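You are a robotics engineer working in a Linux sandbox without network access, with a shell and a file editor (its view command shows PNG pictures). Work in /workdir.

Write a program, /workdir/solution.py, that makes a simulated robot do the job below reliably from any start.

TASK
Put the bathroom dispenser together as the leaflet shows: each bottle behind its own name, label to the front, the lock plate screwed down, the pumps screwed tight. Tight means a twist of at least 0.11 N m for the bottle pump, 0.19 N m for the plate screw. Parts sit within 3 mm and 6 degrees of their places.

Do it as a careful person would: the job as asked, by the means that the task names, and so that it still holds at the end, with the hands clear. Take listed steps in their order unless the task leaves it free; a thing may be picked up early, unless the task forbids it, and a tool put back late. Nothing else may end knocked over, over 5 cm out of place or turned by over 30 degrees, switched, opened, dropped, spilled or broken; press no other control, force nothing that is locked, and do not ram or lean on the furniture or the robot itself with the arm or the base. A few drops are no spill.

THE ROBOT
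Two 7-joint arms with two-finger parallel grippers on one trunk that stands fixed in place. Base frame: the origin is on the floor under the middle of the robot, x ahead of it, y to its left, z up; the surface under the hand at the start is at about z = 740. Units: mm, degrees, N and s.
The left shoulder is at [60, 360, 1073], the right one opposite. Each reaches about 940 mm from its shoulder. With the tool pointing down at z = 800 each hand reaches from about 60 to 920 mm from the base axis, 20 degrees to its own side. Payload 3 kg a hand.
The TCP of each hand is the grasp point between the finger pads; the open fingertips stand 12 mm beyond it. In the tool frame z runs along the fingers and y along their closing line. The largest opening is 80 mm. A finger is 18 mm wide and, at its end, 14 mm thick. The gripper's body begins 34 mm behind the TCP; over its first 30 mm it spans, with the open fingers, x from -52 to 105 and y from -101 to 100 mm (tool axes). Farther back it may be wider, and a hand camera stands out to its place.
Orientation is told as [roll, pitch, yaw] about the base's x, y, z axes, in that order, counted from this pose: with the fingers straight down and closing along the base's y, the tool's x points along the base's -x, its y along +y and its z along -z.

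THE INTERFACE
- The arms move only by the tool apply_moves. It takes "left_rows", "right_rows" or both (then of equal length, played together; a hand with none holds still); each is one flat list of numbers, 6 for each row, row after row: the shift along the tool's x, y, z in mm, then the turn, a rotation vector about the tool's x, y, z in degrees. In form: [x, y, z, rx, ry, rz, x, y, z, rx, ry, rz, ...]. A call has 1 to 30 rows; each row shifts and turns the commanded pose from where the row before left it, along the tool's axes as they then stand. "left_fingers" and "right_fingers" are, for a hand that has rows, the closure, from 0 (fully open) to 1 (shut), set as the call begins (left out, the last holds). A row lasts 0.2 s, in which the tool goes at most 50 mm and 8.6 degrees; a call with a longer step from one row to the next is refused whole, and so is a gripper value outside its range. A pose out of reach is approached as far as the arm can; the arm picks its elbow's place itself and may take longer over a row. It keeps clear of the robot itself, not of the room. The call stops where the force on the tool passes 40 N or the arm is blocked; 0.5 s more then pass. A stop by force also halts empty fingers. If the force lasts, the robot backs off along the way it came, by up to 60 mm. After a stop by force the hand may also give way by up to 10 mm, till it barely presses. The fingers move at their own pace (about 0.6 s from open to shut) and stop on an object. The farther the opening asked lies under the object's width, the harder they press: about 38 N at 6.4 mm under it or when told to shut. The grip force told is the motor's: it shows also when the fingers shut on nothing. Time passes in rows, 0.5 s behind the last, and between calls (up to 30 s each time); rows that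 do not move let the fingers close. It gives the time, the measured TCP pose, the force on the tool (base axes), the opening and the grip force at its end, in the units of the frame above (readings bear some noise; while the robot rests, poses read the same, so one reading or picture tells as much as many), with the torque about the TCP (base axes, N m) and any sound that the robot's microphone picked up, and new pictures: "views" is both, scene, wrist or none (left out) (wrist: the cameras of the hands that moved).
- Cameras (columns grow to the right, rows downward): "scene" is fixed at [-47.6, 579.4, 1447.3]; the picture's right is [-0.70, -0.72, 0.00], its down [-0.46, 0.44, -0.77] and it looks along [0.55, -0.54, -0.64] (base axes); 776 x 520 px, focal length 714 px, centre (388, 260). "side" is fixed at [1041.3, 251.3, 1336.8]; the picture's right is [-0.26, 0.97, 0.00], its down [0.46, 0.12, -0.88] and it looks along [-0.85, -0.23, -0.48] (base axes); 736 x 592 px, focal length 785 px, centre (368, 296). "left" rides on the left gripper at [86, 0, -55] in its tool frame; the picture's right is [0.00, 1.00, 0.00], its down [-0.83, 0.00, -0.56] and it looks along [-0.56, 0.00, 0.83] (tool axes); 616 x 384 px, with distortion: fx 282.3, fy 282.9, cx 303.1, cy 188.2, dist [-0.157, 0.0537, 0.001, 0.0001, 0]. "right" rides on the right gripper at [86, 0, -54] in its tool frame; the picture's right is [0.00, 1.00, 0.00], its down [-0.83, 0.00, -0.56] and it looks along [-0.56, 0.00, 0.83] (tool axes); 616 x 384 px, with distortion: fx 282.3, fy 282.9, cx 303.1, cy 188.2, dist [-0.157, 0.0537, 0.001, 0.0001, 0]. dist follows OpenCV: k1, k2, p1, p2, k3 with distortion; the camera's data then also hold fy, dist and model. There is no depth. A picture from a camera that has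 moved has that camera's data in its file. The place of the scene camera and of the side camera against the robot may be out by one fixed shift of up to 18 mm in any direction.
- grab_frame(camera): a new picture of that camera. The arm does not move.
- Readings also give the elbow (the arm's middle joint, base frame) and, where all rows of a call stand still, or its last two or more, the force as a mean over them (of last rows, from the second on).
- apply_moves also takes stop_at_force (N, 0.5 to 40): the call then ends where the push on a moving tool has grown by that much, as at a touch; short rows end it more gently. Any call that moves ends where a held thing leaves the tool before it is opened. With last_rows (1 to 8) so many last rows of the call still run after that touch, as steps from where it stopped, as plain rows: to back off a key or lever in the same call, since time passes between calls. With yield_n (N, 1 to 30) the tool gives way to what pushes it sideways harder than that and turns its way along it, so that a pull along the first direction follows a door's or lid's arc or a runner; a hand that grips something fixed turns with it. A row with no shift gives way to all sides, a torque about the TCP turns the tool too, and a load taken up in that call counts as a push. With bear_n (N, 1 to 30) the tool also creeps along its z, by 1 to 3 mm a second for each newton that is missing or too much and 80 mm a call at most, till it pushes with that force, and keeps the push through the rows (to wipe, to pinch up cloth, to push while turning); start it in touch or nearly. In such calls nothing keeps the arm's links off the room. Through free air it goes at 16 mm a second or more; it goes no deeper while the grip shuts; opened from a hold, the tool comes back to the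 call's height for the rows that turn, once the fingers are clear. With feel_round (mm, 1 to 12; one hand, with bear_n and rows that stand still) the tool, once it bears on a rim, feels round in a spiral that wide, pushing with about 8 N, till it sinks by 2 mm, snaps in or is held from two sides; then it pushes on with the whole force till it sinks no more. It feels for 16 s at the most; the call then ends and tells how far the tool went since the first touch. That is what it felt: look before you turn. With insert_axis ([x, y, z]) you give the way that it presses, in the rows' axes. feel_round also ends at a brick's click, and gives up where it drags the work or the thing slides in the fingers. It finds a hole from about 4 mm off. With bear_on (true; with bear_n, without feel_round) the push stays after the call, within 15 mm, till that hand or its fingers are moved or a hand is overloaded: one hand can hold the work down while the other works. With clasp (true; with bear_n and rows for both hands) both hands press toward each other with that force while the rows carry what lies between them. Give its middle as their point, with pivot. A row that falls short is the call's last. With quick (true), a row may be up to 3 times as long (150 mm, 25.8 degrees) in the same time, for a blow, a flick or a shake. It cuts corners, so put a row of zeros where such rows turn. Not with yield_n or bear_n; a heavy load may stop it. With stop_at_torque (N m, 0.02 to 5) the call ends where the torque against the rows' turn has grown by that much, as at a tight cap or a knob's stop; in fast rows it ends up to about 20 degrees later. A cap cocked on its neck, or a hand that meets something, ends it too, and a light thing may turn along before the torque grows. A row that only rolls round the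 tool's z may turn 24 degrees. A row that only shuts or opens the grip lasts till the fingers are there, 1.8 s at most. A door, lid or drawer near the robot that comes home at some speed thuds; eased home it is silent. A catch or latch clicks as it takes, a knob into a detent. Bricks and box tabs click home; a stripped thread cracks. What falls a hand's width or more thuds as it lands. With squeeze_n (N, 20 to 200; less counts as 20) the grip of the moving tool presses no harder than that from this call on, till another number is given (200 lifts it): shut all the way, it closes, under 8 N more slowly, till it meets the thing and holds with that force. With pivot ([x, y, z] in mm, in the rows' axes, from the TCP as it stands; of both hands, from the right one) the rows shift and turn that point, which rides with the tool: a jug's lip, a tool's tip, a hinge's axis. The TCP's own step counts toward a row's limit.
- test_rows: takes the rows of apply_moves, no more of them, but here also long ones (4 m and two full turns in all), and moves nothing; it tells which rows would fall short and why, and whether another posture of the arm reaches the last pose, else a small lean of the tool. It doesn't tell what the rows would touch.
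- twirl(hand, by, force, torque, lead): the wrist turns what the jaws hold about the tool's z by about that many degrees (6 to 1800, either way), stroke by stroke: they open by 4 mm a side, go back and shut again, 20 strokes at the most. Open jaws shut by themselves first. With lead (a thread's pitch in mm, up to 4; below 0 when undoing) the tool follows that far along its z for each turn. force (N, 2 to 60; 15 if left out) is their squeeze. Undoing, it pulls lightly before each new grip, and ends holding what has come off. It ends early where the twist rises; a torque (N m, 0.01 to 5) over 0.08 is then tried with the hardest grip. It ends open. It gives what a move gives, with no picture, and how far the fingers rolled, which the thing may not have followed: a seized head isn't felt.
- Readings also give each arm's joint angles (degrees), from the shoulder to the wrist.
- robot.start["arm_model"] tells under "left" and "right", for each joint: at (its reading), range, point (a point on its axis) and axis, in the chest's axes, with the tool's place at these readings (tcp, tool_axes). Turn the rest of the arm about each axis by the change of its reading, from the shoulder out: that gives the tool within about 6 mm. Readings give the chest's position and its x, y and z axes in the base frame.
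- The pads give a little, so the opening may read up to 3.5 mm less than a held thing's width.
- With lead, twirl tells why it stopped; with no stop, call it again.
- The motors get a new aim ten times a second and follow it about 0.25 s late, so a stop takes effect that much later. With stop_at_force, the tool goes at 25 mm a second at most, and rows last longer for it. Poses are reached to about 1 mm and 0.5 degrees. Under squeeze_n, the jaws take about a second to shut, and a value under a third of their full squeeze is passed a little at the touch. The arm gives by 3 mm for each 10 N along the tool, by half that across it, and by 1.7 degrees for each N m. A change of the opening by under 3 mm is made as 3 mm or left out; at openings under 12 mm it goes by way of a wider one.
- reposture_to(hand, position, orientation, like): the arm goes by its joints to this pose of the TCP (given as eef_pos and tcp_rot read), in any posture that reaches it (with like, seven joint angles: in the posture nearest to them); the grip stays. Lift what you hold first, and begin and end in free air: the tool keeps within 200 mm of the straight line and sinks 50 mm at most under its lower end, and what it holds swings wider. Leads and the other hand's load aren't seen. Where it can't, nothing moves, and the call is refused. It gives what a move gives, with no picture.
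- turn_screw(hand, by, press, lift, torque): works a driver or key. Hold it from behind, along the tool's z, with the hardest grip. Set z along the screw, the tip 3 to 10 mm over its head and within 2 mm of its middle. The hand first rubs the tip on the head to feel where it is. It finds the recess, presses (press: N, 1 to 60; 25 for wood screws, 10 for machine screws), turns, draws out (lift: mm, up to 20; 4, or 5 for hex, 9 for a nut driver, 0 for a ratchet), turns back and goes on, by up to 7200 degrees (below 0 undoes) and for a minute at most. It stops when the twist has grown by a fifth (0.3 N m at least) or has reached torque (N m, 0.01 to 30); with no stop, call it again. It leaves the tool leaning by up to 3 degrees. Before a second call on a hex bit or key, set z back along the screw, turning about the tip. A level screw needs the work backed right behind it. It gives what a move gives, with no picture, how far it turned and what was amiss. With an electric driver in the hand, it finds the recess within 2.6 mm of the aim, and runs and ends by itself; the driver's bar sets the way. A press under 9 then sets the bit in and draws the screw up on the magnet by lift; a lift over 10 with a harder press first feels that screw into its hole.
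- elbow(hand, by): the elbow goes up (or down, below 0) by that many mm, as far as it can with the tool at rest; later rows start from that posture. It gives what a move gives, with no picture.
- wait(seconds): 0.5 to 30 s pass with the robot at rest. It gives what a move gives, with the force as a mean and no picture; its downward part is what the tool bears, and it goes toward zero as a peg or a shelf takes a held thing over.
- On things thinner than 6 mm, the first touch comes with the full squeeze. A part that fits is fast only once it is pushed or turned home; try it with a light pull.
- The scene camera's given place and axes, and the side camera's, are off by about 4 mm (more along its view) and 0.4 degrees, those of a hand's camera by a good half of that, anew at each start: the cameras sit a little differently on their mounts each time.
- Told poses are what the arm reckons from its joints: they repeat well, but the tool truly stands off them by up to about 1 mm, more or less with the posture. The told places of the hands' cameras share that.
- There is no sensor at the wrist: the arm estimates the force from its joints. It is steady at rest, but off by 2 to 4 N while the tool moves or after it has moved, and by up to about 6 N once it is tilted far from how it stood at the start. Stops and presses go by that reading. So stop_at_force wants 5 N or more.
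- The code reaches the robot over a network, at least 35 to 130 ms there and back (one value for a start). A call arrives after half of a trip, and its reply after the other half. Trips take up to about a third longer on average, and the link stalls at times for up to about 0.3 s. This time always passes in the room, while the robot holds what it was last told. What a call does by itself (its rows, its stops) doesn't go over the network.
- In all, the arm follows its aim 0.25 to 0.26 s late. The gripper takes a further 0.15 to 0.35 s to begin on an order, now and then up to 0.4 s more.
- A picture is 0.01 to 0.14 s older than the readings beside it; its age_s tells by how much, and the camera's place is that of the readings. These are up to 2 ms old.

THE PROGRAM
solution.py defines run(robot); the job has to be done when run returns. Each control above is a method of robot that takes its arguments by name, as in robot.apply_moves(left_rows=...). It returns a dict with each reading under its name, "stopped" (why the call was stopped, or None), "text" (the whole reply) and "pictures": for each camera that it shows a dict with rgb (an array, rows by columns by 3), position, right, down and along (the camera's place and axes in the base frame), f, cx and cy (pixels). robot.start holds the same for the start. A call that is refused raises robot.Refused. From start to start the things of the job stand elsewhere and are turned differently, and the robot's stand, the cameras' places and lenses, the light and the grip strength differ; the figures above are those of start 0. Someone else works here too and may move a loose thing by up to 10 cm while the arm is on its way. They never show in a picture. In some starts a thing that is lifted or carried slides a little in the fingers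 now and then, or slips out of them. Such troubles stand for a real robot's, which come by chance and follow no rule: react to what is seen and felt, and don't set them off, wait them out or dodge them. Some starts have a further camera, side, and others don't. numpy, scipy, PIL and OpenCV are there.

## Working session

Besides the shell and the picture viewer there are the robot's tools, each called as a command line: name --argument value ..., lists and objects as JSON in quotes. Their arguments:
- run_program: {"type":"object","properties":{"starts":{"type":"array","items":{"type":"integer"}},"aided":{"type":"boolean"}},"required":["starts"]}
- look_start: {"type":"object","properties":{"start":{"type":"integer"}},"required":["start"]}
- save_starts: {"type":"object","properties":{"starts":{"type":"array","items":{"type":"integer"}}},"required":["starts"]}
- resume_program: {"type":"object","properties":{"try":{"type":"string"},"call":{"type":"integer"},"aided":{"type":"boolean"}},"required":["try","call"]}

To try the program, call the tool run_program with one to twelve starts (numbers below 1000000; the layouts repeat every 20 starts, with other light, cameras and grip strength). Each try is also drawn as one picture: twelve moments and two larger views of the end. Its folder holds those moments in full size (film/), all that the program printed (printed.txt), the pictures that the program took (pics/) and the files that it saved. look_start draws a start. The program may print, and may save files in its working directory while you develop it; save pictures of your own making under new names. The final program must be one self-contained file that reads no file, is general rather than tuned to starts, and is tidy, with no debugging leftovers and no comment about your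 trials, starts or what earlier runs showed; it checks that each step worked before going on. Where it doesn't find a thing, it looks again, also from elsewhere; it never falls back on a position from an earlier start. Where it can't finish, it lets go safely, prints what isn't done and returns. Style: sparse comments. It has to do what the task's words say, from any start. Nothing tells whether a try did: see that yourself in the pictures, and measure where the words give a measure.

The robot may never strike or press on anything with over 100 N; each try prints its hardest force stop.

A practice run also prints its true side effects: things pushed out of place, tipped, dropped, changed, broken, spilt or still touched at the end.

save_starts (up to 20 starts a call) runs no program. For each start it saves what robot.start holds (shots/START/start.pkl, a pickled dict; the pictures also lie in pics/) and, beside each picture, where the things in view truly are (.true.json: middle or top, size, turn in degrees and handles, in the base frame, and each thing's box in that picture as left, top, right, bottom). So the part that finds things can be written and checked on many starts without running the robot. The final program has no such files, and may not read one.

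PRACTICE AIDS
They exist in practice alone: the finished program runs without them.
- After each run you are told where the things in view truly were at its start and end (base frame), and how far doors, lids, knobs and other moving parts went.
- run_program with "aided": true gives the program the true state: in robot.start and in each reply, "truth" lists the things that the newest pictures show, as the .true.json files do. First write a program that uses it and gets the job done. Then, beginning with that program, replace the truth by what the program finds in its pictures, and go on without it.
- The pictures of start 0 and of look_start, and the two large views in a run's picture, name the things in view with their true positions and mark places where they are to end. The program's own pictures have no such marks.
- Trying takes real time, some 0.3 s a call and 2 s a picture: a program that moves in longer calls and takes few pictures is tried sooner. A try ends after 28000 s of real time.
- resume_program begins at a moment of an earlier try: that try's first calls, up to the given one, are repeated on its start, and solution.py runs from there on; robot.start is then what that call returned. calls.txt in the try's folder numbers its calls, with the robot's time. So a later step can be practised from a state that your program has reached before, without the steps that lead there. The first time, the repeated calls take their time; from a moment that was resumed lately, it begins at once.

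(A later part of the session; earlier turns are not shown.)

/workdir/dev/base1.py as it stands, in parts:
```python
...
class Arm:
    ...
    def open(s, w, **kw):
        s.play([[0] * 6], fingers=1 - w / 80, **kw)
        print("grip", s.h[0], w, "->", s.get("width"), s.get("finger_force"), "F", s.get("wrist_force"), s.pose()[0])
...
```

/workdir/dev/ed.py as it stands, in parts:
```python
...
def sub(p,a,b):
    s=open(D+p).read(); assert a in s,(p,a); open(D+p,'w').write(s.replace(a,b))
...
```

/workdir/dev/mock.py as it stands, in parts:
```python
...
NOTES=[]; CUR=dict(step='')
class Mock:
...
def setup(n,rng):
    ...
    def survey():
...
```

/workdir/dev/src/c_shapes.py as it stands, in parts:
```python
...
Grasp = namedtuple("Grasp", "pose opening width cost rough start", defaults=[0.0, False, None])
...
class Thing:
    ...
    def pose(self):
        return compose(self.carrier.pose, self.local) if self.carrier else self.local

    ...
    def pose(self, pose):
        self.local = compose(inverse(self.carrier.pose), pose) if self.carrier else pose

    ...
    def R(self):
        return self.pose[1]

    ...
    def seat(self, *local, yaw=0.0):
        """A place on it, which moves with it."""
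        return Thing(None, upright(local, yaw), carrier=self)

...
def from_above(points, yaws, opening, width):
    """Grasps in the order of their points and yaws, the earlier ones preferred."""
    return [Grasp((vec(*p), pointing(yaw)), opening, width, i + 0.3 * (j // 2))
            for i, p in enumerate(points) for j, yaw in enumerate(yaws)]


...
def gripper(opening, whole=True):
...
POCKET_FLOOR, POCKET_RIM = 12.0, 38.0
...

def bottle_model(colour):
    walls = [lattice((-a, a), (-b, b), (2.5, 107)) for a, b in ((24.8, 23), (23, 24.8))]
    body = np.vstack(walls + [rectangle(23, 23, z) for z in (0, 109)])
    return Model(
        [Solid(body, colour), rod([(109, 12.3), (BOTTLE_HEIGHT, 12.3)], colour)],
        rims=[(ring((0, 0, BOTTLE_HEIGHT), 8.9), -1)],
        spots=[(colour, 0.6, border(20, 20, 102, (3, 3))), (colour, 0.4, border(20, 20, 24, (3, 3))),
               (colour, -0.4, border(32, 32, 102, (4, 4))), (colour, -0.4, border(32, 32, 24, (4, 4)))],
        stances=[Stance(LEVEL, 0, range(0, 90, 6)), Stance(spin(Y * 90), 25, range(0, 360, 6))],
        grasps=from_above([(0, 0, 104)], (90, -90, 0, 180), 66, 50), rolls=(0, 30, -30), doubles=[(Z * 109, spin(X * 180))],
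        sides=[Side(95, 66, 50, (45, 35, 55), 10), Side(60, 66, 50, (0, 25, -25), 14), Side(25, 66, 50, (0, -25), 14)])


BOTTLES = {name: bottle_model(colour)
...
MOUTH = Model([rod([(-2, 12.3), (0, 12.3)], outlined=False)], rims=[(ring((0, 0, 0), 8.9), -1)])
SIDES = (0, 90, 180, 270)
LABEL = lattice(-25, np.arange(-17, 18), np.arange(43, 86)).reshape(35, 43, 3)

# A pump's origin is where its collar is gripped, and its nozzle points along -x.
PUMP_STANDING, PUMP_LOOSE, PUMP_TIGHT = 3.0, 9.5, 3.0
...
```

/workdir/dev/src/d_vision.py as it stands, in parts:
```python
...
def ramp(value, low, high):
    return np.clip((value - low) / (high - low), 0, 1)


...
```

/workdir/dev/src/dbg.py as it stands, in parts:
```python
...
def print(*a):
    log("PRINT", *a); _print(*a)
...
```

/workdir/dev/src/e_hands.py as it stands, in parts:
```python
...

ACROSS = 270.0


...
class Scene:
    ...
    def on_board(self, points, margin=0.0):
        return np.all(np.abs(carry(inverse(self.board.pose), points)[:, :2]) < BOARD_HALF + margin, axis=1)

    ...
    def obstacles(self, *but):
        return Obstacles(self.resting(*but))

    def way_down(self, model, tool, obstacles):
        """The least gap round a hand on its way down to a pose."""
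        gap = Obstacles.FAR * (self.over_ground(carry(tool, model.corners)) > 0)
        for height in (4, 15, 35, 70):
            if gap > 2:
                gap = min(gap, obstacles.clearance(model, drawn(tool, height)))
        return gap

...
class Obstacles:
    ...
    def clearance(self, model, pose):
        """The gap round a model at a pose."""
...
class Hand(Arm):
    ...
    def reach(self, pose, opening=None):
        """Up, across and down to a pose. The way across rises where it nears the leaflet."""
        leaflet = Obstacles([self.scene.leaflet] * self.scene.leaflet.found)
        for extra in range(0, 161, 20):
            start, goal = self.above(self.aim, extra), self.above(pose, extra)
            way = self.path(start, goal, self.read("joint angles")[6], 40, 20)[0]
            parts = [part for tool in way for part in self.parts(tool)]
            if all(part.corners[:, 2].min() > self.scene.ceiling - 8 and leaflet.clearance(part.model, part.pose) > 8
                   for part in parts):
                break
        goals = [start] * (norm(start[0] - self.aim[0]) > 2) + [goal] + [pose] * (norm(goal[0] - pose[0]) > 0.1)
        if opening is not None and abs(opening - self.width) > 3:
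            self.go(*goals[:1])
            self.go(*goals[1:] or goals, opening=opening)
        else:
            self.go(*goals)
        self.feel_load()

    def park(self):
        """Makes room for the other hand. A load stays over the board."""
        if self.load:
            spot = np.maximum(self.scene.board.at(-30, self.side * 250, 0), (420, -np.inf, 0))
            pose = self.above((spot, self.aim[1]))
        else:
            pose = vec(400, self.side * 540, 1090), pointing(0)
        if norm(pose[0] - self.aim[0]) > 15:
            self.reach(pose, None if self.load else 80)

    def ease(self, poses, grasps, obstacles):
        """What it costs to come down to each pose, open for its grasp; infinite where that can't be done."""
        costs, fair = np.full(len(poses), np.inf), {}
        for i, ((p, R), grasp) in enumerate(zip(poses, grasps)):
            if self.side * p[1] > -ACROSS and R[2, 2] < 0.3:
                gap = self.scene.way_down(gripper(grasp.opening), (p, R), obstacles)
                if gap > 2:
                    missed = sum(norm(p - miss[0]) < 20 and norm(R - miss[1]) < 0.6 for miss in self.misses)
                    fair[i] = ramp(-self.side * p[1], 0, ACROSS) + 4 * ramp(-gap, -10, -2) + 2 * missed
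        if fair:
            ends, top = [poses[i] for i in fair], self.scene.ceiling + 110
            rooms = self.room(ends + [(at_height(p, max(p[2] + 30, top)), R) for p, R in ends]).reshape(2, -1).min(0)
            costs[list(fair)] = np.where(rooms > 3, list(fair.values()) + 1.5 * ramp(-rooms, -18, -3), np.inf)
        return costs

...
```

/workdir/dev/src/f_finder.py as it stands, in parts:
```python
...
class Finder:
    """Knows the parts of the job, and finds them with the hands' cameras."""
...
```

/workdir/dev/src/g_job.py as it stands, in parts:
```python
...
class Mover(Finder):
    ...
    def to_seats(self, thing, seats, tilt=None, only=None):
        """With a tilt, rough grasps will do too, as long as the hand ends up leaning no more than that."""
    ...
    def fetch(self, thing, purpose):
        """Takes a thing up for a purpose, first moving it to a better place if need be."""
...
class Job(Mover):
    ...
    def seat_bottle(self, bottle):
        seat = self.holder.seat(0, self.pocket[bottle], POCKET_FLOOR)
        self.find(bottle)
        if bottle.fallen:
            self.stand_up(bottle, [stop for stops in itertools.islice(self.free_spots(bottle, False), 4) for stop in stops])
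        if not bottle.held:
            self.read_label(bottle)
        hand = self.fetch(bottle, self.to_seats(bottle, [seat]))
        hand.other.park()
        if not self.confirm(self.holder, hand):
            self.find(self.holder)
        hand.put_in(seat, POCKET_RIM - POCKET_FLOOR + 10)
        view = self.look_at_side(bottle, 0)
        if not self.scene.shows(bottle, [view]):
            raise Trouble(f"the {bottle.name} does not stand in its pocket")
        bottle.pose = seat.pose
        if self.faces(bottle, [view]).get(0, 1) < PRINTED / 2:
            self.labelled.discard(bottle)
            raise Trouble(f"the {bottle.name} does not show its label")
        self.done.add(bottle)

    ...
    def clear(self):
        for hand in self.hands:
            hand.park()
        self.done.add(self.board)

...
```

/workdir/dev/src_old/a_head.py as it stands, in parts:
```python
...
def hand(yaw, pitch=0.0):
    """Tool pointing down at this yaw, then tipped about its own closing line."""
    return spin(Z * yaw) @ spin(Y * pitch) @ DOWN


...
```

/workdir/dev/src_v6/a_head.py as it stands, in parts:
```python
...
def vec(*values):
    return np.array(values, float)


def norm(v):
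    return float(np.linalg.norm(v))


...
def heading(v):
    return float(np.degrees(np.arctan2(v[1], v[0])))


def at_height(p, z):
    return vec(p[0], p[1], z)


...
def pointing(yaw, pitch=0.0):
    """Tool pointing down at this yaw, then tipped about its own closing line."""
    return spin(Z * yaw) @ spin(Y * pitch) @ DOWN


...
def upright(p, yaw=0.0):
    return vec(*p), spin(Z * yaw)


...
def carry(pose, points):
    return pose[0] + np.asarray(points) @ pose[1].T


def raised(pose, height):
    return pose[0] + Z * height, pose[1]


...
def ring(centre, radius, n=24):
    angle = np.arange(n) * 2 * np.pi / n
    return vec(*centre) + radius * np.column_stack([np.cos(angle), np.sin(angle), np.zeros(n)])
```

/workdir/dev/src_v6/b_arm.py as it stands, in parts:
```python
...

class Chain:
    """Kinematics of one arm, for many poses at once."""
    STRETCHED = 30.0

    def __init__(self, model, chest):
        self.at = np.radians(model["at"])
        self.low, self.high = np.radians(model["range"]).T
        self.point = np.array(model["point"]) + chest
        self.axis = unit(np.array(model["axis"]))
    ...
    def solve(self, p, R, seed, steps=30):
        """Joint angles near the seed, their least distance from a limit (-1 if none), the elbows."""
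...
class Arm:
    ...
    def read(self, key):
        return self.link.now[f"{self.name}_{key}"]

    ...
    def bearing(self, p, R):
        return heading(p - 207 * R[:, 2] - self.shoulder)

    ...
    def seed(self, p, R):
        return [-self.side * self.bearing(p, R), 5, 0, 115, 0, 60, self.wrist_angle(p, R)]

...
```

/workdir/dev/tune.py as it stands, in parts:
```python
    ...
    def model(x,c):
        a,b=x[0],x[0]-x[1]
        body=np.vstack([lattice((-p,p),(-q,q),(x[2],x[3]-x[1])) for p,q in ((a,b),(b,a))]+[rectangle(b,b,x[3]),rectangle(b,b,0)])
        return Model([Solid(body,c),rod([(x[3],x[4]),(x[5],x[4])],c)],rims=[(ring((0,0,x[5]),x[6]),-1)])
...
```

run_program --starts '[60,47,48,51]' --aided true

```text
start 60: the program ran to its end; ended at 314 s after 197 calls; force stops 0; side effects: none; picture: runs/042_start60/film.png
truly, at the start (base frame, mm): shampoo dispenser bottle middle [353.0, 350.0, 817.0], turned -90.0 degrees; shower gel dispenser bottle middle [498.0, 340.0, 817.0], turned -90.0 degrees; lotion dispenser bottle middle [431.0, 248.0, 817.0], turned 115.0 degrees; lock plate middle [408.0, 50.0, 764.0], turned -90.0 degrees; bottle pump middle [351.0, -155.0, 823.0], turned -90.0 degrees; bottle pump middle [391.0, -190.0, 764.0], turned 63.0 degrees; bottle pump middle [501.0, -144.0, 765.0], turned -65.0 degrees; plate screw middle [328.0, 195.0, 762.0], turned -90.0 degrees; plate screw middle [328.0, 135.0, 762.0], turned -90.0 degrees; dispenser leaflet middle [690.0, 59.0, 873.0], turned -90.0 degrees; cross screwdriver middle [328.0, -10.0, 765.0], turned -90.0 degrees; dispenser holder middle [513.0, 50.0, 811.0], turned -90.0 degrees; dispenser job board middle [428.0, 50.0, 800.0], turned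 -90.0 degrees
truly, at the end (base frame, mm): shampoo dispenser bottle middle [353.0, 350.0, 817.0], turned -90.0 degrees; shower gel dispenser bottle middle [498.0, 340.0, 817.0], turned -90.0 degrees; lotion dispenser bottle middle [513.0, -20.0, 829.0], turned -90.0 degrees; lock plate middle [408.0, 50.0, 764.0], turned -90.0 degrees; bottle pump middle [351.0, -155.0, 823.0], turned -90.0 degrees; bottle pump middle [391.0, -190.0, 764.0], turned 63.0 degrees; bottle pump middle [501.0, -144.0, 765.0], turned -65.0 degrees; plate screw middle [328.0, 195.0, 762.0], turned -90.0 degrees; plate screw middle [328.0, 135.0, 762.0], turned -90.0 degrees
Could not seat the shampoo bottle: no hand can get at the shampoo bottle.
Could not seat the shampoo bottle: no hand can get at the shampoo bottle.
Could not seat the shampoo bottle: no hand can get at the shampoo bottle.
Could not seat the shampoo bottle: no hand can get at the shampoo bottle.
Could not seat the shampoo bottle: no hand can get at the shampoo bottle.
Could not seat the shampoo bottle: no hand can get at the shampoo bottle.
Could not seat the shampoo bottle: no hand can get at the shampoo bottle.
Could not seat the shampoo bottle: no hand can get at the shampoo bottle.
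Not done: seat the shampoo bottle 15

start 47: the program ran to its end; ended at 1628 s after 749 calls; force stops 0; side effects: none; picture: runs/042_start47/film.png
truly, at the start (base frame, mm): shampoo dispenser bottle middle [353.0, 200.0, 817.0], turned -90.0 degrees; shower gel dispenser bottle middle [498.0, 190.0, 817.0], turned -90.0 degrees; lotion dispenser bottle middle [418.0, 105.0, 817.0], turned -90.0 degrees; lock plate middle [408.0, -100.0, 764.0], turned -90.0 degrees; bottle pump middle [351.0, -305.0, 823.0], turned -90.0 degrees; bottle pump middle [404.0, -345.0, 764.0], turned 59.0 degrees; bottle pump middle [481.0, -325.0, 823.0], turned -90.0 degrees; plate screw middle [328.0, 45.0, 762.0], turned -90.0 degrees; plate screw middle [328.0, -15.0, 762.0], turned -90.0 degrees; dispenser leaflet middle [684.0, -82.0, 873.0], turned -91.0 degrees; dispenser holder middle [513.0, -100.0, 811.0], turned -90.0 degrees; dispenser job board middle [428.0, -100.0, 800.0], turned -90.0 degrees; cross screwdriver middle [328.0, -160.0, 765.0], turned -90.0 degrees
truly, at the end (base frame, mm): shampoo dispenser bottle middle [512.0, -30.0, 829.0], turned -91.0 degrees; shower gel dispenser bottle middle [511.0, -99.0, 829.0], turned -91.0 degrees; lotion dispenser bottle middle [511.0, -169.0, 829.0], turned -90.0 degrees; lock plate middle [510.0, -99.0, 875.0], turned -90.0 degrees; bottle pump middle [504.0, -99.0, 860.0], turned -90.0 degrees; bottle pump middle [505.0, -29.0, 860.0], turned -92.0 degrees; bottle pump middle [504.0, -169.0, 860.0], turned -90.0 degrees; plate screw middle [512.0, 22.0, 873.0], turned 96.0 degrees; plate screw middle [511.0, -222.0, 873.0], turned 95.0 degrees
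Could not seat the lotion bottle: the lotion bottle does not come to rest in its place.
Could not take the lock plate: the right arm was stopped: stopped in row 3 (right hand): the held thing left the tool; the commanded pose is now the measured one.

start 48: the program ran to its end; ended at 1422 s after 664 calls; force stops 1, the hardest at 40 N; side effects: none; picture: runs/042_start48/film.png
truly, at the start (base frame, mm): shampoo dispenser bottle middle [403.0, 250.0, 817.0], turned -90.0 degrees; shower gel dispenser bottle middle [548.0, 240.0, 817.0], turned -90.0 degrees; lotion dispenser bottle middle [468.0, 155.0, 817.0], turned -90.0 degrees; lock plate middle [458.0, -50.0, 764.0], turned -90.0 degrees; bottle pump middle [401.0, -255.0, 823.0], turned -90.0 degrees; bottle pump middle [458.0, -322.0, 764.0], turned -166.0 degrees; bottle pump middle [531.0, -275.0, 823.0], turned -90.0 degrees; plate screw middle [378.0, 95.0, 762.0], turned -90.0 degrees; plate screw middle [378.0, 35.0, 762.0], turned -90.0 degrees; dispenser leaflet middle [735.0, -50.0, 873.0], turned -90.0 degrees; dispenser holder middle [563.0, -50.0, 811.0], turned -90.0 degrees; dispenser job board middle [478.0, -50.0, 800.0], turned -90.0 degrees; cross screwdriver middle [378.0, -110.0, 765.0], turned -90.0 degrees
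truly, at the end (base frame, mm): shampoo dispenser bottle middle [562.0, 22.0, 829.0], turned -91.0 degrees; shower gel dispenser bottle middle [562.0, -48.0, 829.0], turned -90.0 degrees; lotion dispenser bottle middle [562.0, -118.0, 829.0], turned -90.0 degrees; lock plate middle [562.0, -49.0, 875.0], turned -90.0 degrees; bottle pump middle [555.0, -48.0, 860.0], turned -90.0 degrees; bottle pump middle [555.0, 22.0, 860.0], turned -90.0 degrees; bottle pump middle [555.0, -118.0, 860.0], turned -90.0 degrees; plate screw middle [562.0, 74.0, 873.0], turned 96.0 degrees; plate screw middle [562.0, -170.0, 873.0], turned 97.0 degrees

start 51: the program ran to its end; ended at 1461 s after 669 calls; force stops 0; side effects: none; picture: runs/042_start51/film.png
truly, at the start (base frame, mm): shampoo dispenser bottle middle [407.0, 184.0, 817.0], turned 37.0 degrees; shower gel dispenser bottle middle [568.0, 206.0, 817.0], turned -124.0 degrees; lotion dispenser bottle middle [468.0, 105.0, 817.0], turned -90.0 degrees; lock plate middle [458.0, -100.0, 764.0], turned -90.0 degrees; bottle pump middle [401.0, -305.0, 823.0], turned -90.0 degrees; bottle pump middle [463.0, -365.0, 764.0], turned 90.0 degrees; bottle pump middle [531.0, -325.0, 823.0], turned -90.0 degrees; plate screw middle [378.0, 45.0, 762.0], turned -90.0 degrees; plate screw middle [378.0, -15.0, 762.0], turned -90.0 degrees; dispenser holder middle [563.0, -100.0, 811.0], turned -90.0 degrees; dispenser job board middle [478.0, -100.0, 800.0], turned -90.0 degrees; dispenser leaflet middle [739.0, -108.0, 873.0], turned -90.0 degrees; cross screwdriver middle [378.0, -160.0, 765.0], turned -90.0 degrees
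truly, at the end (base frame, mm): shampoo dispenser bottle middle [563.0, -28.0, 829.0], turned -90.0 degrees; shower gel dispenser bottle middle [565.0, -98.0, 829.0], turned -89.0 degrees; lotion dispenser bottle middle [567.0, -168.0, 829.0], turned -89.0 degrees; lock plate middle [566.0, -98.0, 875.0], turned -88.0 degrees; bottle pump middle [558.0, -99.0, 860.0], turned -87.0 degrees; bottle pump middle [557.0, -28.0, 860.0], turned -89.0 degrees; bottle pump middle [560.0, -168.0, 860.0], turned -88.0 degrees; plate screw middle [562.0, 24.0, 873.0], turned 9.0 degrees; plate screw middle [568.0, -220.0, 873.0], turned 162.0 degrees
```

```bash
cd /workdir; sed -n '/===== seat the shampoo/,$p' runs/042_start60/log.txt | cut -c1-150 | head -9; echo; grep -n -B7 -A3 "passed" runs/042_start48/log.txt | cut -c1-170 | head -24; echo; grep -B9 -m1 PRINT runs/042_start47/log.txt | cut -c1-160; grep -E "heard|sound" runs/042_start{47,48,51}/log.txt | cut -c1-120 | head
```

```text
 167 ===== seat the shampoo bottle call 87
 167 # seat_bottle shampoo bottle call 87
 167 # find shampoo bottle call 87
 170  view 28 left [391.3 349.2 943. ] [-0.3, 17.9, 0.0] q [-25 -17  27 154   9  60  -6] elb [  54  316 1397]
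 170   fit shampoo bo m0.90 v28 [353.  349.9 750.2] yaw 0.4 tilt 0.0 d [ 0.4 -0.1  0. ] 0.4  | err   0.0  -0.1   0.2 tyaw 0 tilt 0
 170 # read_label shampoo bottle call 89
 176  view 29 left [408.7 352.9 937.3] [0.0, -13.8, 179.8] q [  -6  -14    7  154    2   54 -181] elb [  62  350 1399]
 176   faces shampoo bottle yaw 0 {180: 0.03} | err   0.0  -0.1   0.2 tyaw 0 tilt 0
 185  view 30 left [ 355.1  286.9 1022.8] [-0.3, 0.0, 90.1] q [-37 -62  48 161  43  75  68] elb [-106  159 1269]

246- 326   fit screw      m0.79 v56 [ 566.  -171.8  898.3] yaw 0.7 tilt 0.2 d [ 0.4  0.1 -0. ] 0.0 HELD | err   0.0  -0.8  -0.7 tyaw 2 tilt 0
247- 326   fit screw hole m1.00 v56 [ 565.2 -171.9  876.9] yaw 0.0 tilt 0.0 d [-0.   0.2  0. ] 0.0  | err  -0.8  -0.9 -14.6 tyaw 2 tilt 0
248- 329   settle -> None r [ 566.4 -172.   907.6] [0.3, 0.2, 0.7] F [-1.6, -0.6, -0.7] Tz -0.05 w 7.8
249- 331    >> stopped in row 7 (right hand): the force on the tool changed by as much as was asked; the commanded pose now lies on the row's lin
250- 331   sink -> True r [ 566.6 -171.7  902.6] [0.3, 0.2, 0.7] F [-1.0, -0.8, 0.2] Tz 0.24 w 7.8
251- 331   lower -> 7.6 r [ 566.6 -171.7  902.6] [0.3, 0.2, 0.7] F [-1.0, -0.8, 0.2] Tz 0.24 w 7.8
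252- 336    >> the right tool went since the first touch: [-2.2, -2.3, -6.8]
253: 336    >> stopped in row 2 (right hand): the force on the tool passed its limit at 40 N (the readings are from after the stop); the commande
254- 338    >> stopped in row 4 (right hand): the force on the tool changed by as much as was asked; the commanded pose now lies on the row's lin
255- 338   sink -> True r [ 564.5 -174.1  895.8] [-0.3, -0.1, 0.1] F [-1.2, -1.3, 0.3] Tz 0.12 w 7.8
256- 338   lower -> 0.8 r [ 564.5 -174.1  895.8] [-0.3, -0.1, 0.1] F [-1.2, -1.3, 0.3] Tz 0.12 w 7.8

 132   fit lotion bot m0.77 v23 [ 513.8 -169.   799. ] yaw -0.1 tilt 0.6 d [-0.1  0.7  0.8] 0.4 HELD | err   0.9   0.4  10.0 tyaw 0 tilt 1
 133   settle -> None r [ 513.7 -170.6  905.2] [-0.2, -0.4, 90.1] F [0.5, -0.1, -0.7] Tz 0.02 w 48.8
 135    >> stopped in row 7 (right hand): the force on the tool changed by as much as was asked; the commanded pose now lies on the row's lin
 135   sink -> True r [ 513.9 -170.3  879.1] [-0.2, -0.4, 90.5] F [0.8, -0.8, -0.2] Tz 0.08 w 48.8
 135   lower -> 9.9 r [ 513.9 -170.3  879.1] [-0.2, -0.4, 90.5] F [0.8, -0.8, -0.2] Tz 0.08 w 48.8
 152    >> the right tool went since the first touch: [0.2, 0.5, -0.2]
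 153    >> stopped in row 4 (right hand): the force on the tool changed by as much as was asked; the commanded pose now lies on the row's lin
 153   sink -> True r [ 514.1 -169.9  879. ] [0.1, 0.2, 90.0] F [-1.9, -0.4, 1.0] Tz -0.13 w 48.8
 153   lower -> 9.8 r [ 514.1 -169.9  879. ] [0.1, 0.2, 90.0] F [-1.9, -0.4, 1.0] Tz -0.13 w 48.8
 153 PRINT Could not seat the lotion bottle: the lotion bottle does not come to rest in its place.
```

```bash
cd /workdir; wc -l dev/mock.py dev/t17.py; cat dev/mock.py | cut -c1-200 | head -50; head -30 dev/t17.py | cut -c1-200
```

```text
 105 dev/mock.py
  25 dev/t17.py
 130 total
# dry run without physics or pictures: checks reach and clearance of the planned moves
exec(open('/workdir/dev/lab.py').read())
import json, traceback
CENTRES={0:(428,50),1:(428,-100),2:(378,-100),3:(378,-50),4:(378,0),5:(478,0),6:(478,50),7:(428,-100),8:(478,-50),9:(528,-100),10:(428,-50),11:(478,-100),12:(428,-100),13:(478,-100),14:(478,-150),15:(
def log(*a): pass
def st(*a): pass
def checkpoint(*a): pass
def vs_truth(t): return ''
NOTES=[]; CUR=dict(step='')
class Mock:
    class Refused(Exception): pass
    def __init__(s,n):
        s.start=pickle.load(open(f'/workdir/shots/{n}/start.pkl','rb')); s.now=dict(s.start); s.job=None; s.width={}; s.strokes=0; s.seen={}
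    def note(s,key,value):
        key=(CUR['step'],key)
        if value<s.seen.get(key,(1e9,))[0]: s.seen[key]=(value,)
    def reposture_to(s,hand,position,orientation,like):
        s.now.update({hand+'_eef_pos':position,hand+'_tcp_rot':orientation,hand+'_joint angles':like,'stopped':None}); return dict(s.now)
    def twirl(s,hand,by,force,lead):
        p=s.now[hand+'_eef_pos']; s.now[hand+'_eef_pos']=[p[0],p[1],p[2]-lead*by/360]; return dict(s.now)
    def apply_moves(s,**a):
        h=s.job.left if 'left_rows' in a else s.job.right; n=h.name; rows=np.reshape(a[n+'_rows'],(-1,6)); p,R=h.pose; pivot=vec(*a.get('pivot',(0,0,0)))
        q=np.array([s.now[n+'_joint angles']]); text=''
        if n+'_fingers' in a: s.now[n+'_width']=80*(1-a[n+'_fingers']) if a[n+'_fingers']<1 else s.width.get(n,0)
        obs=[(t,Obstacles([t])) for t in s.job.scene.resting()]
        other=Obstacles([h.other.body])
        for r in rows:
            if not r.any(): continue
            if norm(r[:3])>50 or (norm(r[3:])>8.6 and (norm(r[3:5])>0 or abs(r[5])>24)): raise s.Refused('row too long %s'%r)
            T=R@spin(r[3:]); p,R=p+R@(r[:3]+pivot)-T@pivot,T
            seed=np.array([h.seed(p,R)]); seed[0,6]=h.wrist_angle(p,R,q[0,6])
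            Q,room,elb=h.chain.solve(np.array([p,p]),np.array([R,R]),np.vstack([seed,q]),15)
            k=0 if room[0]>5 and abs(Q[0]-q[0]).max()<40 else 1 if room[1]>=0 else 0
            q=Q[k:k+1]
            if 'bear_n' in a and 'pivot' not in a: p=p-Z*r[5]/120
            if room.max()<2: s.note(n+' reach',room.max())
            for part in h.parts((p,R)):
                for t,o in obs:
                    if t.name=='floor' or norm(t.middle-part.p)<420:
                        g=o.clearance(part.model,part.pose) if part.model is not (h.load and h.load.model) or 'stop_at_force' not in a else 9
                        if g<0 and t is not CUR.get('target'): s.note('%s %s hits %s'%(n,'load' if h.load and part.model is h.load.model else 'hand',t.name),g)
            g=other.clearance(gripper(round(h.width)),(p,R))
            if g<25: s.note('hands near',g)
        stopped=None
        if 'stop_at_torque' in a: s.strokes+=1; stopped='torque' if s.strokes%2==0 and 'pivot' in a else None
        s.now.update({n+'_eef_pos':p.tolist(),n+'_tcp_rot':Rotation.from_matrix(R@DOWN).as_euler('xyz',degrees=True).tolist(),n+'_joint angles':q[0].tolist(),'stopped':stopped,'text':text,n+'_torque':
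        return dict(s.now)
Hand.view=lambda self: Sight(self.lens,self.pose,self.width,self.in_the_way(self.pose))
def _refit(self,t,v): t.match=1; return 1
Scene.refit=_refit
# feasibility of picking up lying pumps
import sys; argv=sys.argv; sys.argv=['x']
exec(open('/workdir/dev/t19.py').read().split("if __name__")[0].replace("argv=sys.argv;",""))
exec("def describe"+open('/workdir/dev/src/dbg.py').read().split("def describe")[1].split("_plan =")[0])
def assembled(job):
    job.survey()
    for b in job.bottles: b.pose=job.holder.seat(0,job.pocket[b],POCKET_FLOOR).pose; b.pass_to(job.holder); job.done.add(b)
    job.plate.pose=job.holder.seat(0,0,POST_HEIGHT).pose; job.plate.pass_to(job.holder); job.done.add(job.plate)
    for s,y in zip(job.screws,POSTS): s.pose=job.plate.seat(0,y,9).pose; job.screw_in[y]=s; job.done.add(s)
def _spot(self,t,*a): t.found=True; return True
Finder.spot=_spot
_t0=Mover.take
def _tk(self,t,plan):
    if plan and plan.grasp.rough: NOTES.append('[%s gap %.1f]'%(describe(t,plan.grasp),self.scene.way_down(gripper(plan.grasp.opening),grip_on(t,plan.grasp),self.scene.obstacles(t))))
    return _t0(self,t,plan)
Mover.take=_tk
TRIES=1
if __name__=='__main__':
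  for n in map(int,argv[1:]):
    m,job=setup(n,np.random.default_rng(0)); assembled(job); NOTES.clear(); t0=time.time()
    for p,c in zip(job.pumps[1:],CASES[n]): p.carrier=None; p.pose=pump_pose(job.board.p,*c,roll=float(os.environ.get('ROLL',115)))
    try: job.assemble()
    except Exception as e: print('   EXC',traceback.format_exc()[-600:])
    print('L%d %s %.0fs'%(n,CENTRES[n],time.time()-t0),' '.join(NOTES))
    print('    ','; '.join('%s: %s %.0f'%(*k,v[0]) for k,v in m.seen.items() if 'load hits' not in k[1]),flush=True)
```

```bash
cd /workdir; python3 - <<'E'
exec(open('/workdir/dev/ed.py').read())
sub('c_shapes.py','''        grasps=from_above([(0, 0, 104)], (90, -90, 0, 180), 66, 50), rolls''','''        grasps=from_above([(0, 0, 104)], (90, -90, 0, 180), 66, 50)
        + [Grasp((Z * z, pointing(yaw, lean)), 66, 50, 1 + abs(lean) / 15)
           for yaw in SIDES for z, lean in ((104, 15), (104, -15), (101, 30), (101, -30))],
        rolls''')
sub('c_shapes.py','''SIDES = (0, 90, 180, 270)
''','')
sub('c_shapes.py','''def bottle_model''','''SIDES = (0, 90, 180, 270)


def bottle_model''')
sub('g_job.py','POCKET_RIM - POCKET_FLOOR + 10)','POCKET_RIM - POCKET_FLOOR + 10, 14)')
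E
sed -n '51,105p' dev/mock.py | cut -c1-260; head -12 dev/t19.py | cut -c1-220
```

```text
centre_of=lambda m,g,v,n: g
Finder.faces=lambda self,b,v:{0:1}
def fit(t,*a,**k): t.match=1; return 1
Job.say=lambda *a:None
def _rn(self,pump):
    hand,views=self.looker(pump.p),[]
    for _ in range(2): views.append(hand.look_at(ring(pump.at(0, 0, 25), 28), pump, views, distances=(180,), pitches=(12, 5)))
    return 20
Finder.read_nozzle=_rn
Job.gauge_bit=lambda *a:None
_close=Hand.close_on
def _c(self,t,g): self.link.robot.width[self.name]=g.width or 6; return _close(self,t,g)
Hand.close_on=_c
_lower=Hand.lower
def _l(self,pose,*a):
    self.sink(self.holding_at(pose)); return 0.0
Hand.lower=_l
for name in 'seat_bottle take_plate lay_plate start_screw take_driver return_driver tighten_screw set_pump tighten_pump hand_over'.split():
    def w(f,name=name):
        def g(self,*a):
            old=CUR['step']; CUR['step']=name
            r=f(self,*a); CUR['step']=old; return r
        return g
    if hasattr(Job,name): setattr(Job,name,w(getattr(Job,name)))
_take=Mover.take
def _t(self,t,plan):
    CUR['target']=t
    if plan: NOTES.append('%s:%s%.1f'%(t.name[:6],plan.hand.name[0],plan.cost))
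    return _take(self,t,plan)
Mover.take=_t
def setup(n,rng):
    m=Mock(n); job=Job(Link(m)); m.job=job; B=vec(*CENTRES[n],750); T={}
    for f in glob.glob(f'/workdir/shots/{n}/pics/*.true.json'):
        J=json.load(open(f))
        for t in (J if isinstance(J,list) else J['things']): T[t['name'],tuple(t['centre'])]=t
    def survey():
        for h in job.hands: h.park()
        job.board.pose=upright(B); job.holder.pose=upright(B+(85,0,0)); job.plate.pose=upright(B+(-20,0,12)); job.driver.pose=(B+(-100,42,16.8),spin(Z*-90)@spin(Y*92.8))
        for b,at,y in zip(job.bottles,((-75,300),(70,290),(-10,205)),POCKETS):
            t=[t for (k,_),t in T.items() if k.startswith(b.name[:5]) and 'bottle' in k]
            b.pose=upright(at_height(t[0]['centre'],750) if t else B+(*at,0),(t[0]['yaw']+90 if t and not os.environ.get('RND') else rng.uniform(0,360))); job.pocket[b]=y; job.labelled.add(b)
        ly=[t for (k,_),t in T.items() if 'screw' in k and 'driver' not in k and t['tilt']>30]
        for s,at in zip(job.screws,SCREW_HOLES): s.pose=upright(B+(*at,20)); s.pass_to(job.board)
        for s,t in zip(job.screws[::-1],ly): s.carrier=None; s.pose=(at_height(t['centre'],755.2),spin(Z*rng.uniform(0,360))@spin(Y*78))
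        for s,at in zip(job.pumps,STANDS): s.pose=upright(B+(*at,113)); s.pass_to(job.board)
        for t in job.scene.things+[job.board]: t.found=True
    job.survey=survey
    return m,job
if __name__=='__main__':
  for n in map(int,sys.argv[1:]):
    m,job=setup(n,np.random.default_rng(n+int(os.environ.get('RND',0)))); NOTES.clear(); t0=time.time()
    try: job.assemble()
    except Exception as e: print('   EXC',traceback.format_exc()[-400:] if not isinstance(e,Trouble) else e)
    print('L%d %s %.0fs'%(n,CENTRES[n],time.time()-t0),' '.join(NOTES))
    print('    ','; '.join('%s: %s %.0f'%(*k,v[0]) for k,v in m.seen.items()),flush=True)
import sys; argv=sys.argv; sys.argv=['x']
exec(open('/workdir/dev/mock.py').read())
CASES={0:[(-37,-241,63),(73,-195,-65)],4:[(-33,-266,-79)],7:[(-24,-245,59)],8:[(-20,-272,-166)],10:[(-33,-266,-94)],11:[(-15,-265,90)],12:[(-36,-273,-105)],13:[(-13,-260,-75)],18:[(-26,-244,108)],19:[(-27,-253,84)]}
def pump_pose(B,x,y,yaw,roll=115):
    R=spin(Z*(yaw-90))@spin(Y*90)@spin(Z*roll); return B+(x,y,16.5)+R[:,2]*39.5,R
if __name__=='__main__':
 for n in map(int,argv[1:]):
    m,job=setup(n,np.random.default_rng(0)); job.survey(); B=job.board.p
    ob=Obstacles([job.scene.fixtures,job.holder,job.scene.leaflet]); fl=Obstacles([],job.scene.ground)
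    for c in CASES[n]:
        t=Thing(PUMP,pump_pose(B,*c)); h=heading(t.R[:,2]); C=[]
        for z in list(range(-111,-44,6))+[-27,-12,-5,2,22,30]:
```

```bash
cd /workdir; cat > dev/t29.py <<'E'
# can standing things be taken wherever they are moved to?
import sys; argv=sys.argv; sys.argv=['x']
exec(open('/workdir/dev/mock.py').read())
Finder.find=lambda self,t: setattr(t,'found',True)
def trial(n,rng,moved):
    m,job=setup(n,rng); job.survey(); out=[]
    b=job.bottles[rng.integers(3) if moved else 0]
    for _ in range(50):
        p=b.p+(rng.uniform(40,100)*moved)*ring(0*Z,1)[rng.integers(24)]; pose=upright(p,rng.uniform(0,360) if moved else 0)
        if job.scene.on_board(carry(pose,b.model.corners)).all() and job.scene.obstacles(b).clearance(b.model,raised(pose,1))>3: break
    b.pose=pose; seat=job.holder.seat(0,job.pocket[b],POCKET_FLOOR); NOTES.clear(); t0=time.time()
    try: job.fetch(b,job.to_seats(b,[seat])); r='ok' if len(NOTES)<2 else 'shift'
    except Trouble as e: r='FAIL %s yaw %.0f %s'%(np.round(pose[0][:2]),heading(pose[1][:,0]),NOTES)
    return r+(' '+str([k[1] for k in m.seen if 'reach' in k[1]]) if any('reach' in k[1] for k in m.seen) else '')
for n in map(int,argv[1:]):
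    rng=np.random.default_rng(n); R=[trial(n,rng,k>0) for k in range(16)]
    print(n,R[0],dict(Counter(R[1:])),flush=True)
E
(python3 dev/t29.py 0 2 4 > /tmp/a.txt 2>&1 &  python3 dev/t29.py 3 6 17 18 > /tmp/b.txt 2>&1; wait); cat /tmp/a.txt /tmp/b.txt | cut -c1-420
```

```text
Traceback (most recent call last):
  File "/workdir/dev/t29.py", line 16, in <module>
    rng=np.random.default_rng(n); R=[trial(n,rng,k>0) for k in range(16)]
                                     ~~~~~^^^^^^^^^^^
  File "/workdir/dev/t29.py", line 12, in trial
    try: job.fetch(b,job.to_seats(b,[seat])); r='ok' if len(NOTES)<2 else 'shift'
         ~~~~~~~~~^^^^^^^^^^^^^^^^^^^^^^^^^^
  File "src", line 1790, in fetch
  File "src", line 1746, in shift
  File "<string>", line 79, in _t
  File "src", line 1677, in take
  File "src", line 1318, in pick
  File "src", line 1257, in check
  File "src", line 1107, in shows
TypeError: _refit() takes 3 positional arguments but 4 were given
Traceback (most recent call last):
  File "/workdir/dev/t29.py", line 16, in <module>
    rng=np.random.default_rng(n); R=[trial(n,rng,k>0) for k in range(16)]
                                     ~~~~~^^^^^^^^^^^
  File "/workdir/dev/t29.py", line 12, in trial
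    try: job.fetch(b,job.to_seats(b,[seat])); r='ok' if len(NOTES)<2 else 'shift'
         ~~~~~~~~~^^^^^^^^^^^^^^^^^^^^^^^^^^
  File "src", line 1792, in fetch
  File "<string>", line 79, in _t
  File "src", line 1677, in take
  File "src", line 1318, in pick
  File "src", line 1257, in check
  File "src", line 1107, in shows
TypeError: _refit() takes 3 positional arguments but 4 were given
```

```bash
cd /workdir; sed -i 's/def _refit(self,t,v): /def _refit(self,t,v,*a): /' dev/mock.py; (python3 dev/t29.py 0 2 4 > /tmp/a.txt 2>&1 &  python3 dev/t29.py 3 6 17 18 > /tmp/b.txt 2>&1; wait); cat /tmp/a.txt /tmp/b.txt | cut -c1-420 | tail -12
```

```text
0 shift {'ok': 12, 'shift': 2, 'FAIL [439. 327.] yaw 173 []': 1}
2 ok {'ok': 15}
4 FAIL [303. 300.] yaw 0 [] {'ok': 9, 'shift': 5, 'FAIL [274. 271.] yaw 61 []': 1}
3 ok {'ok': 12, 'shift': 3}
6 ok {'ok': 15}
17 ok {'ok': 15}
18 ok {'shift': 1, 'ok': 14}
```

```bash
cd /workdir; cat > dev/t30.py <<'E'
import sys; sys.argv=['x']
exec(open('/workdir/dev/mock.py').read())
m,job=setup(4,np.random.default_rng(0)); job.survey(); b=job.bottles[0]; print([x.p for x in job.bottles]); b.pose=upright(b.p,0)
print(m.start['arm_model']['left']['range'])
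ob=job.scene.obstacles(b)
for h in (job.left,job.right):
  for yaw,lean in [(90,0),(-90,0),(0,15),(0,30),(180,-15),(180,-30),(90,30),(90,-30)][:8 if h is job.left else 2]:
    p,R=b.p+Z*102,pointing(yaw,lean); P=[(p,R),(at_height(p,job.scene.ceiling+110),R)]
    q,room,el=h.chain.solve(np.array([x[0] for x in P]),np.array([R,R]),np.array([h.seed(*x) for x in P]))
    print(h.name,yaw,lean,'wrist',(p-207*R[:,2]).round(),room.round(),q.round().astype(int).tolist(),'gap %.0f'%job.scene.way_down(gripper(66),(p,R),ob),el[0].round())
E
python3 dev/t30.py; python3 -c "
from PIL import Image
a=Image.open('/workdir/shots/4/pics/000_scene.png').convert('RGB'); import glob
b=Image.open(glob.glob('/workdir/start0/pics/000_side.png')[0]).convert('RGB')
M=Image.new('RGB',(900,340)); M.paste(a.resize((500,335)),(0,0)); M.paste(b.resize((400,322)),(500,0)); M.save('/workdir/viz/m1.png')"
```

```text
[array([303., 300., 750.]), array([455., 308., 750.]), array([356., 224., 750.])]
[[-164.0, 164.0], [-99.0, 99.0], [-164.0, 164.0], [6.0, 174.0], [-164.0, 164.0], [-33.0, 179.0], [-209.0, 119.0]]
left 90 0 wrist [ 303.  300. 1059.] [-1.  3.] [[14, -25, 0, 174, 0, 21, 104], [14, -58, 0, 171, 0, 67, 104]] gap 28 [   2.  374. 1394.]
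left -90 0 wrist [ 303.  300. 1059.] [-1.  3.] [[14, -25, 0, 174, 0, 21, -76], [14, -58, 0, 171, 0, 67, -76]] gap 25 [   2.  374. 1394.]
left 0 15 wrist [ 357.  300. 1052.] [ 1. 12.] [[13, -15, 0, 173, 5, 37, 8], [12, -44, 0, 162, 3, 77, 11]] gap 13 [  57.  361. 1399.]
left 0 30 wrist [ 406.  300. 1031.] [11. 20.] [[11, -6, 0, 163, 7, 53, 5], [10, -31, 0, 154, 5, 87, 8]] gap 1 [ 108.  351. 1396.]
left 180 -15 wrist [ 357.  300. 1052.] [ 1. 12.] [[13, -15, 0, 173, 5, 37, -172], [12, -44, 0, 162, 3, 77, -169]] gap 13 [  57.  361. 1399.]
left 180 -30 wrist [ 406.  300. 1031.] [11. 20.] [[11, -6, 0, 163, 7, 53, -175], [10, -31, 0, 154, 5, 87, -172]] gap -4 [ 108.  351. 1396.]
left 90 30 wrist [ 303.  404. 1031.] [-1.  1.] [[9, -19, -4, 174, 61, 33, 39], [-6, -57, -1, 173, 31, 71, 72]] gap 23 [  38.  370. 1399.]
left 90 -30 wrist [ 303.  196. 1031.] [-1.  0.] [[-29, -29, 71, 174, 6, 34, 119], [12, -48, 20, 166, -13, 74, 119]] gap 10 [ -16.  229. 1362.]
right 90 0 wrist [ 303.  300. 1059.] [57. 53.] [[70, 42, 0, 89, 0, 48, -20], [70, 30, 0, 83, 0, 67, -20]] gap 28 [ 154. -104. 1252.]
right -90 0 wrist [ 303.  300. 1059.] [9. 9.] [[70, 42, 0, 89, 0, 48, -200], [70, 30, 0, 83, 0, 67, -200]] gap 25 [ 154. -104. 1252.]
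```

View /workdir/viz/m1.png

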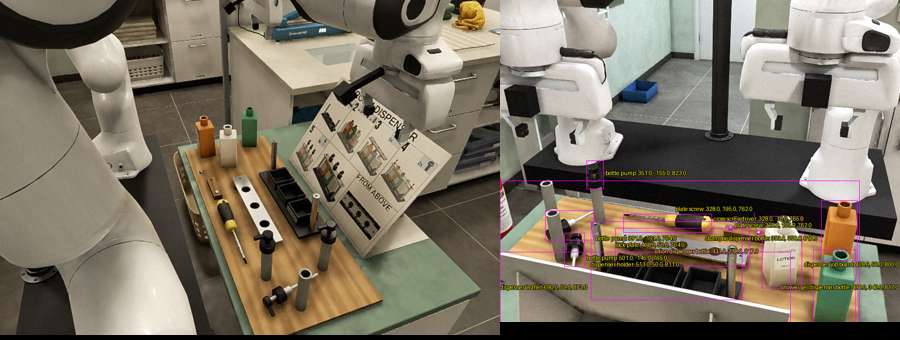

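```bash
cd /workdir; python3 - <<'E'
exec(open('/workdir/dev/ed.py').read())
sub('c_shapes.py','''(101, 30), (101, -30))],
''','''(101, 30), (101, -30))]
        + [Grasp((Z * 124, pointing(yaw, lean)), 44, 24.6, 1 + abs(lean) / 15, True)
           for yaw in range(0, 360, 45) for lean in (0, 20, -20)],
''')
sub('e_hands.py','''ACROSS = 270.0
''','''PARKED, APART = 540.0, 270.0
ACROSS = PARKED - APART
''')
sub('e_hands.py','''        leaflet = Obstacles([self.scene.leaflet] * self.scene.leaflet.found)
        for extra in''','''        if -self.side * pose[0][1] > ACROSS:
            self.other.park(pose[0][1])
        leaflet = Obstacles([self.scene.leaflet] * self.scene.leaflet.found)
        for extra in''')
sub('e_hands.py','''    def park(self):
        """Makes room for the other hand. A load stays over the board."""''','''    def park(self, y=0.0):
        """Makes room for the other hand, where it is and at this y. A load stays over the board."""''')
sub('e_hands.py','''            pose = vec(400, self.side * 540, 1090), pointing(0)''','''            out = max(ACROSS, self.side * y, self.side * self.other.aim[0][1]) + APART
            pose = vec(400, self.side * out, 1090), pointing(0)''')
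sub('e_hands.py','''            if self.side * p[1] > -ACROSS and R[2, 2] < 0.3:
''','''            across, from_other = -self.side * p[1], norm((p - WRIST_BACK * R[:, 2] - self.other.shoulder)[:2])
            if across < ACROSS + 110 * (not self.other.load) and from_other > 225 and R[2, 2] < 0.3:
''')
sub('e_hands.py','''fair[i] = ramp(-self.side * p[1], 0, ACROSS) + 4''','''fair[i] = ramp(across, 0, ACROSS) + 1.5 * (across > ACROSS) + 4''')
sub('b_arm.py','p - 207 * R[:, 2]','p - WRIST_BACK * R[:, 2]')
sub('b_arm.py','''class Chain:''','''WRIST_BACK = 207.0


class Chain:''')
E
(python3 dev/t29.py 0 4 > /tmp/a.txt 2>&1 &  python3 dev/t29.py 3 6 2 > /tmp/b.txt 2>&1; wait); cat /tmp/a.txt /tmp/b.txt | cut -c1-420 | tail -12; dev/mk.sh dev/src/dbg.py dev/e14.py
```

```text
0 ok {'ok': 14, 'shift': 1}
4 ok {'ok': 10, 'shift': 5}
3 ok {'ok': 12, 'shift': 3}
6 ok {'ok': 15}
2 ok {'ok': 15}
2425 solution.py
```

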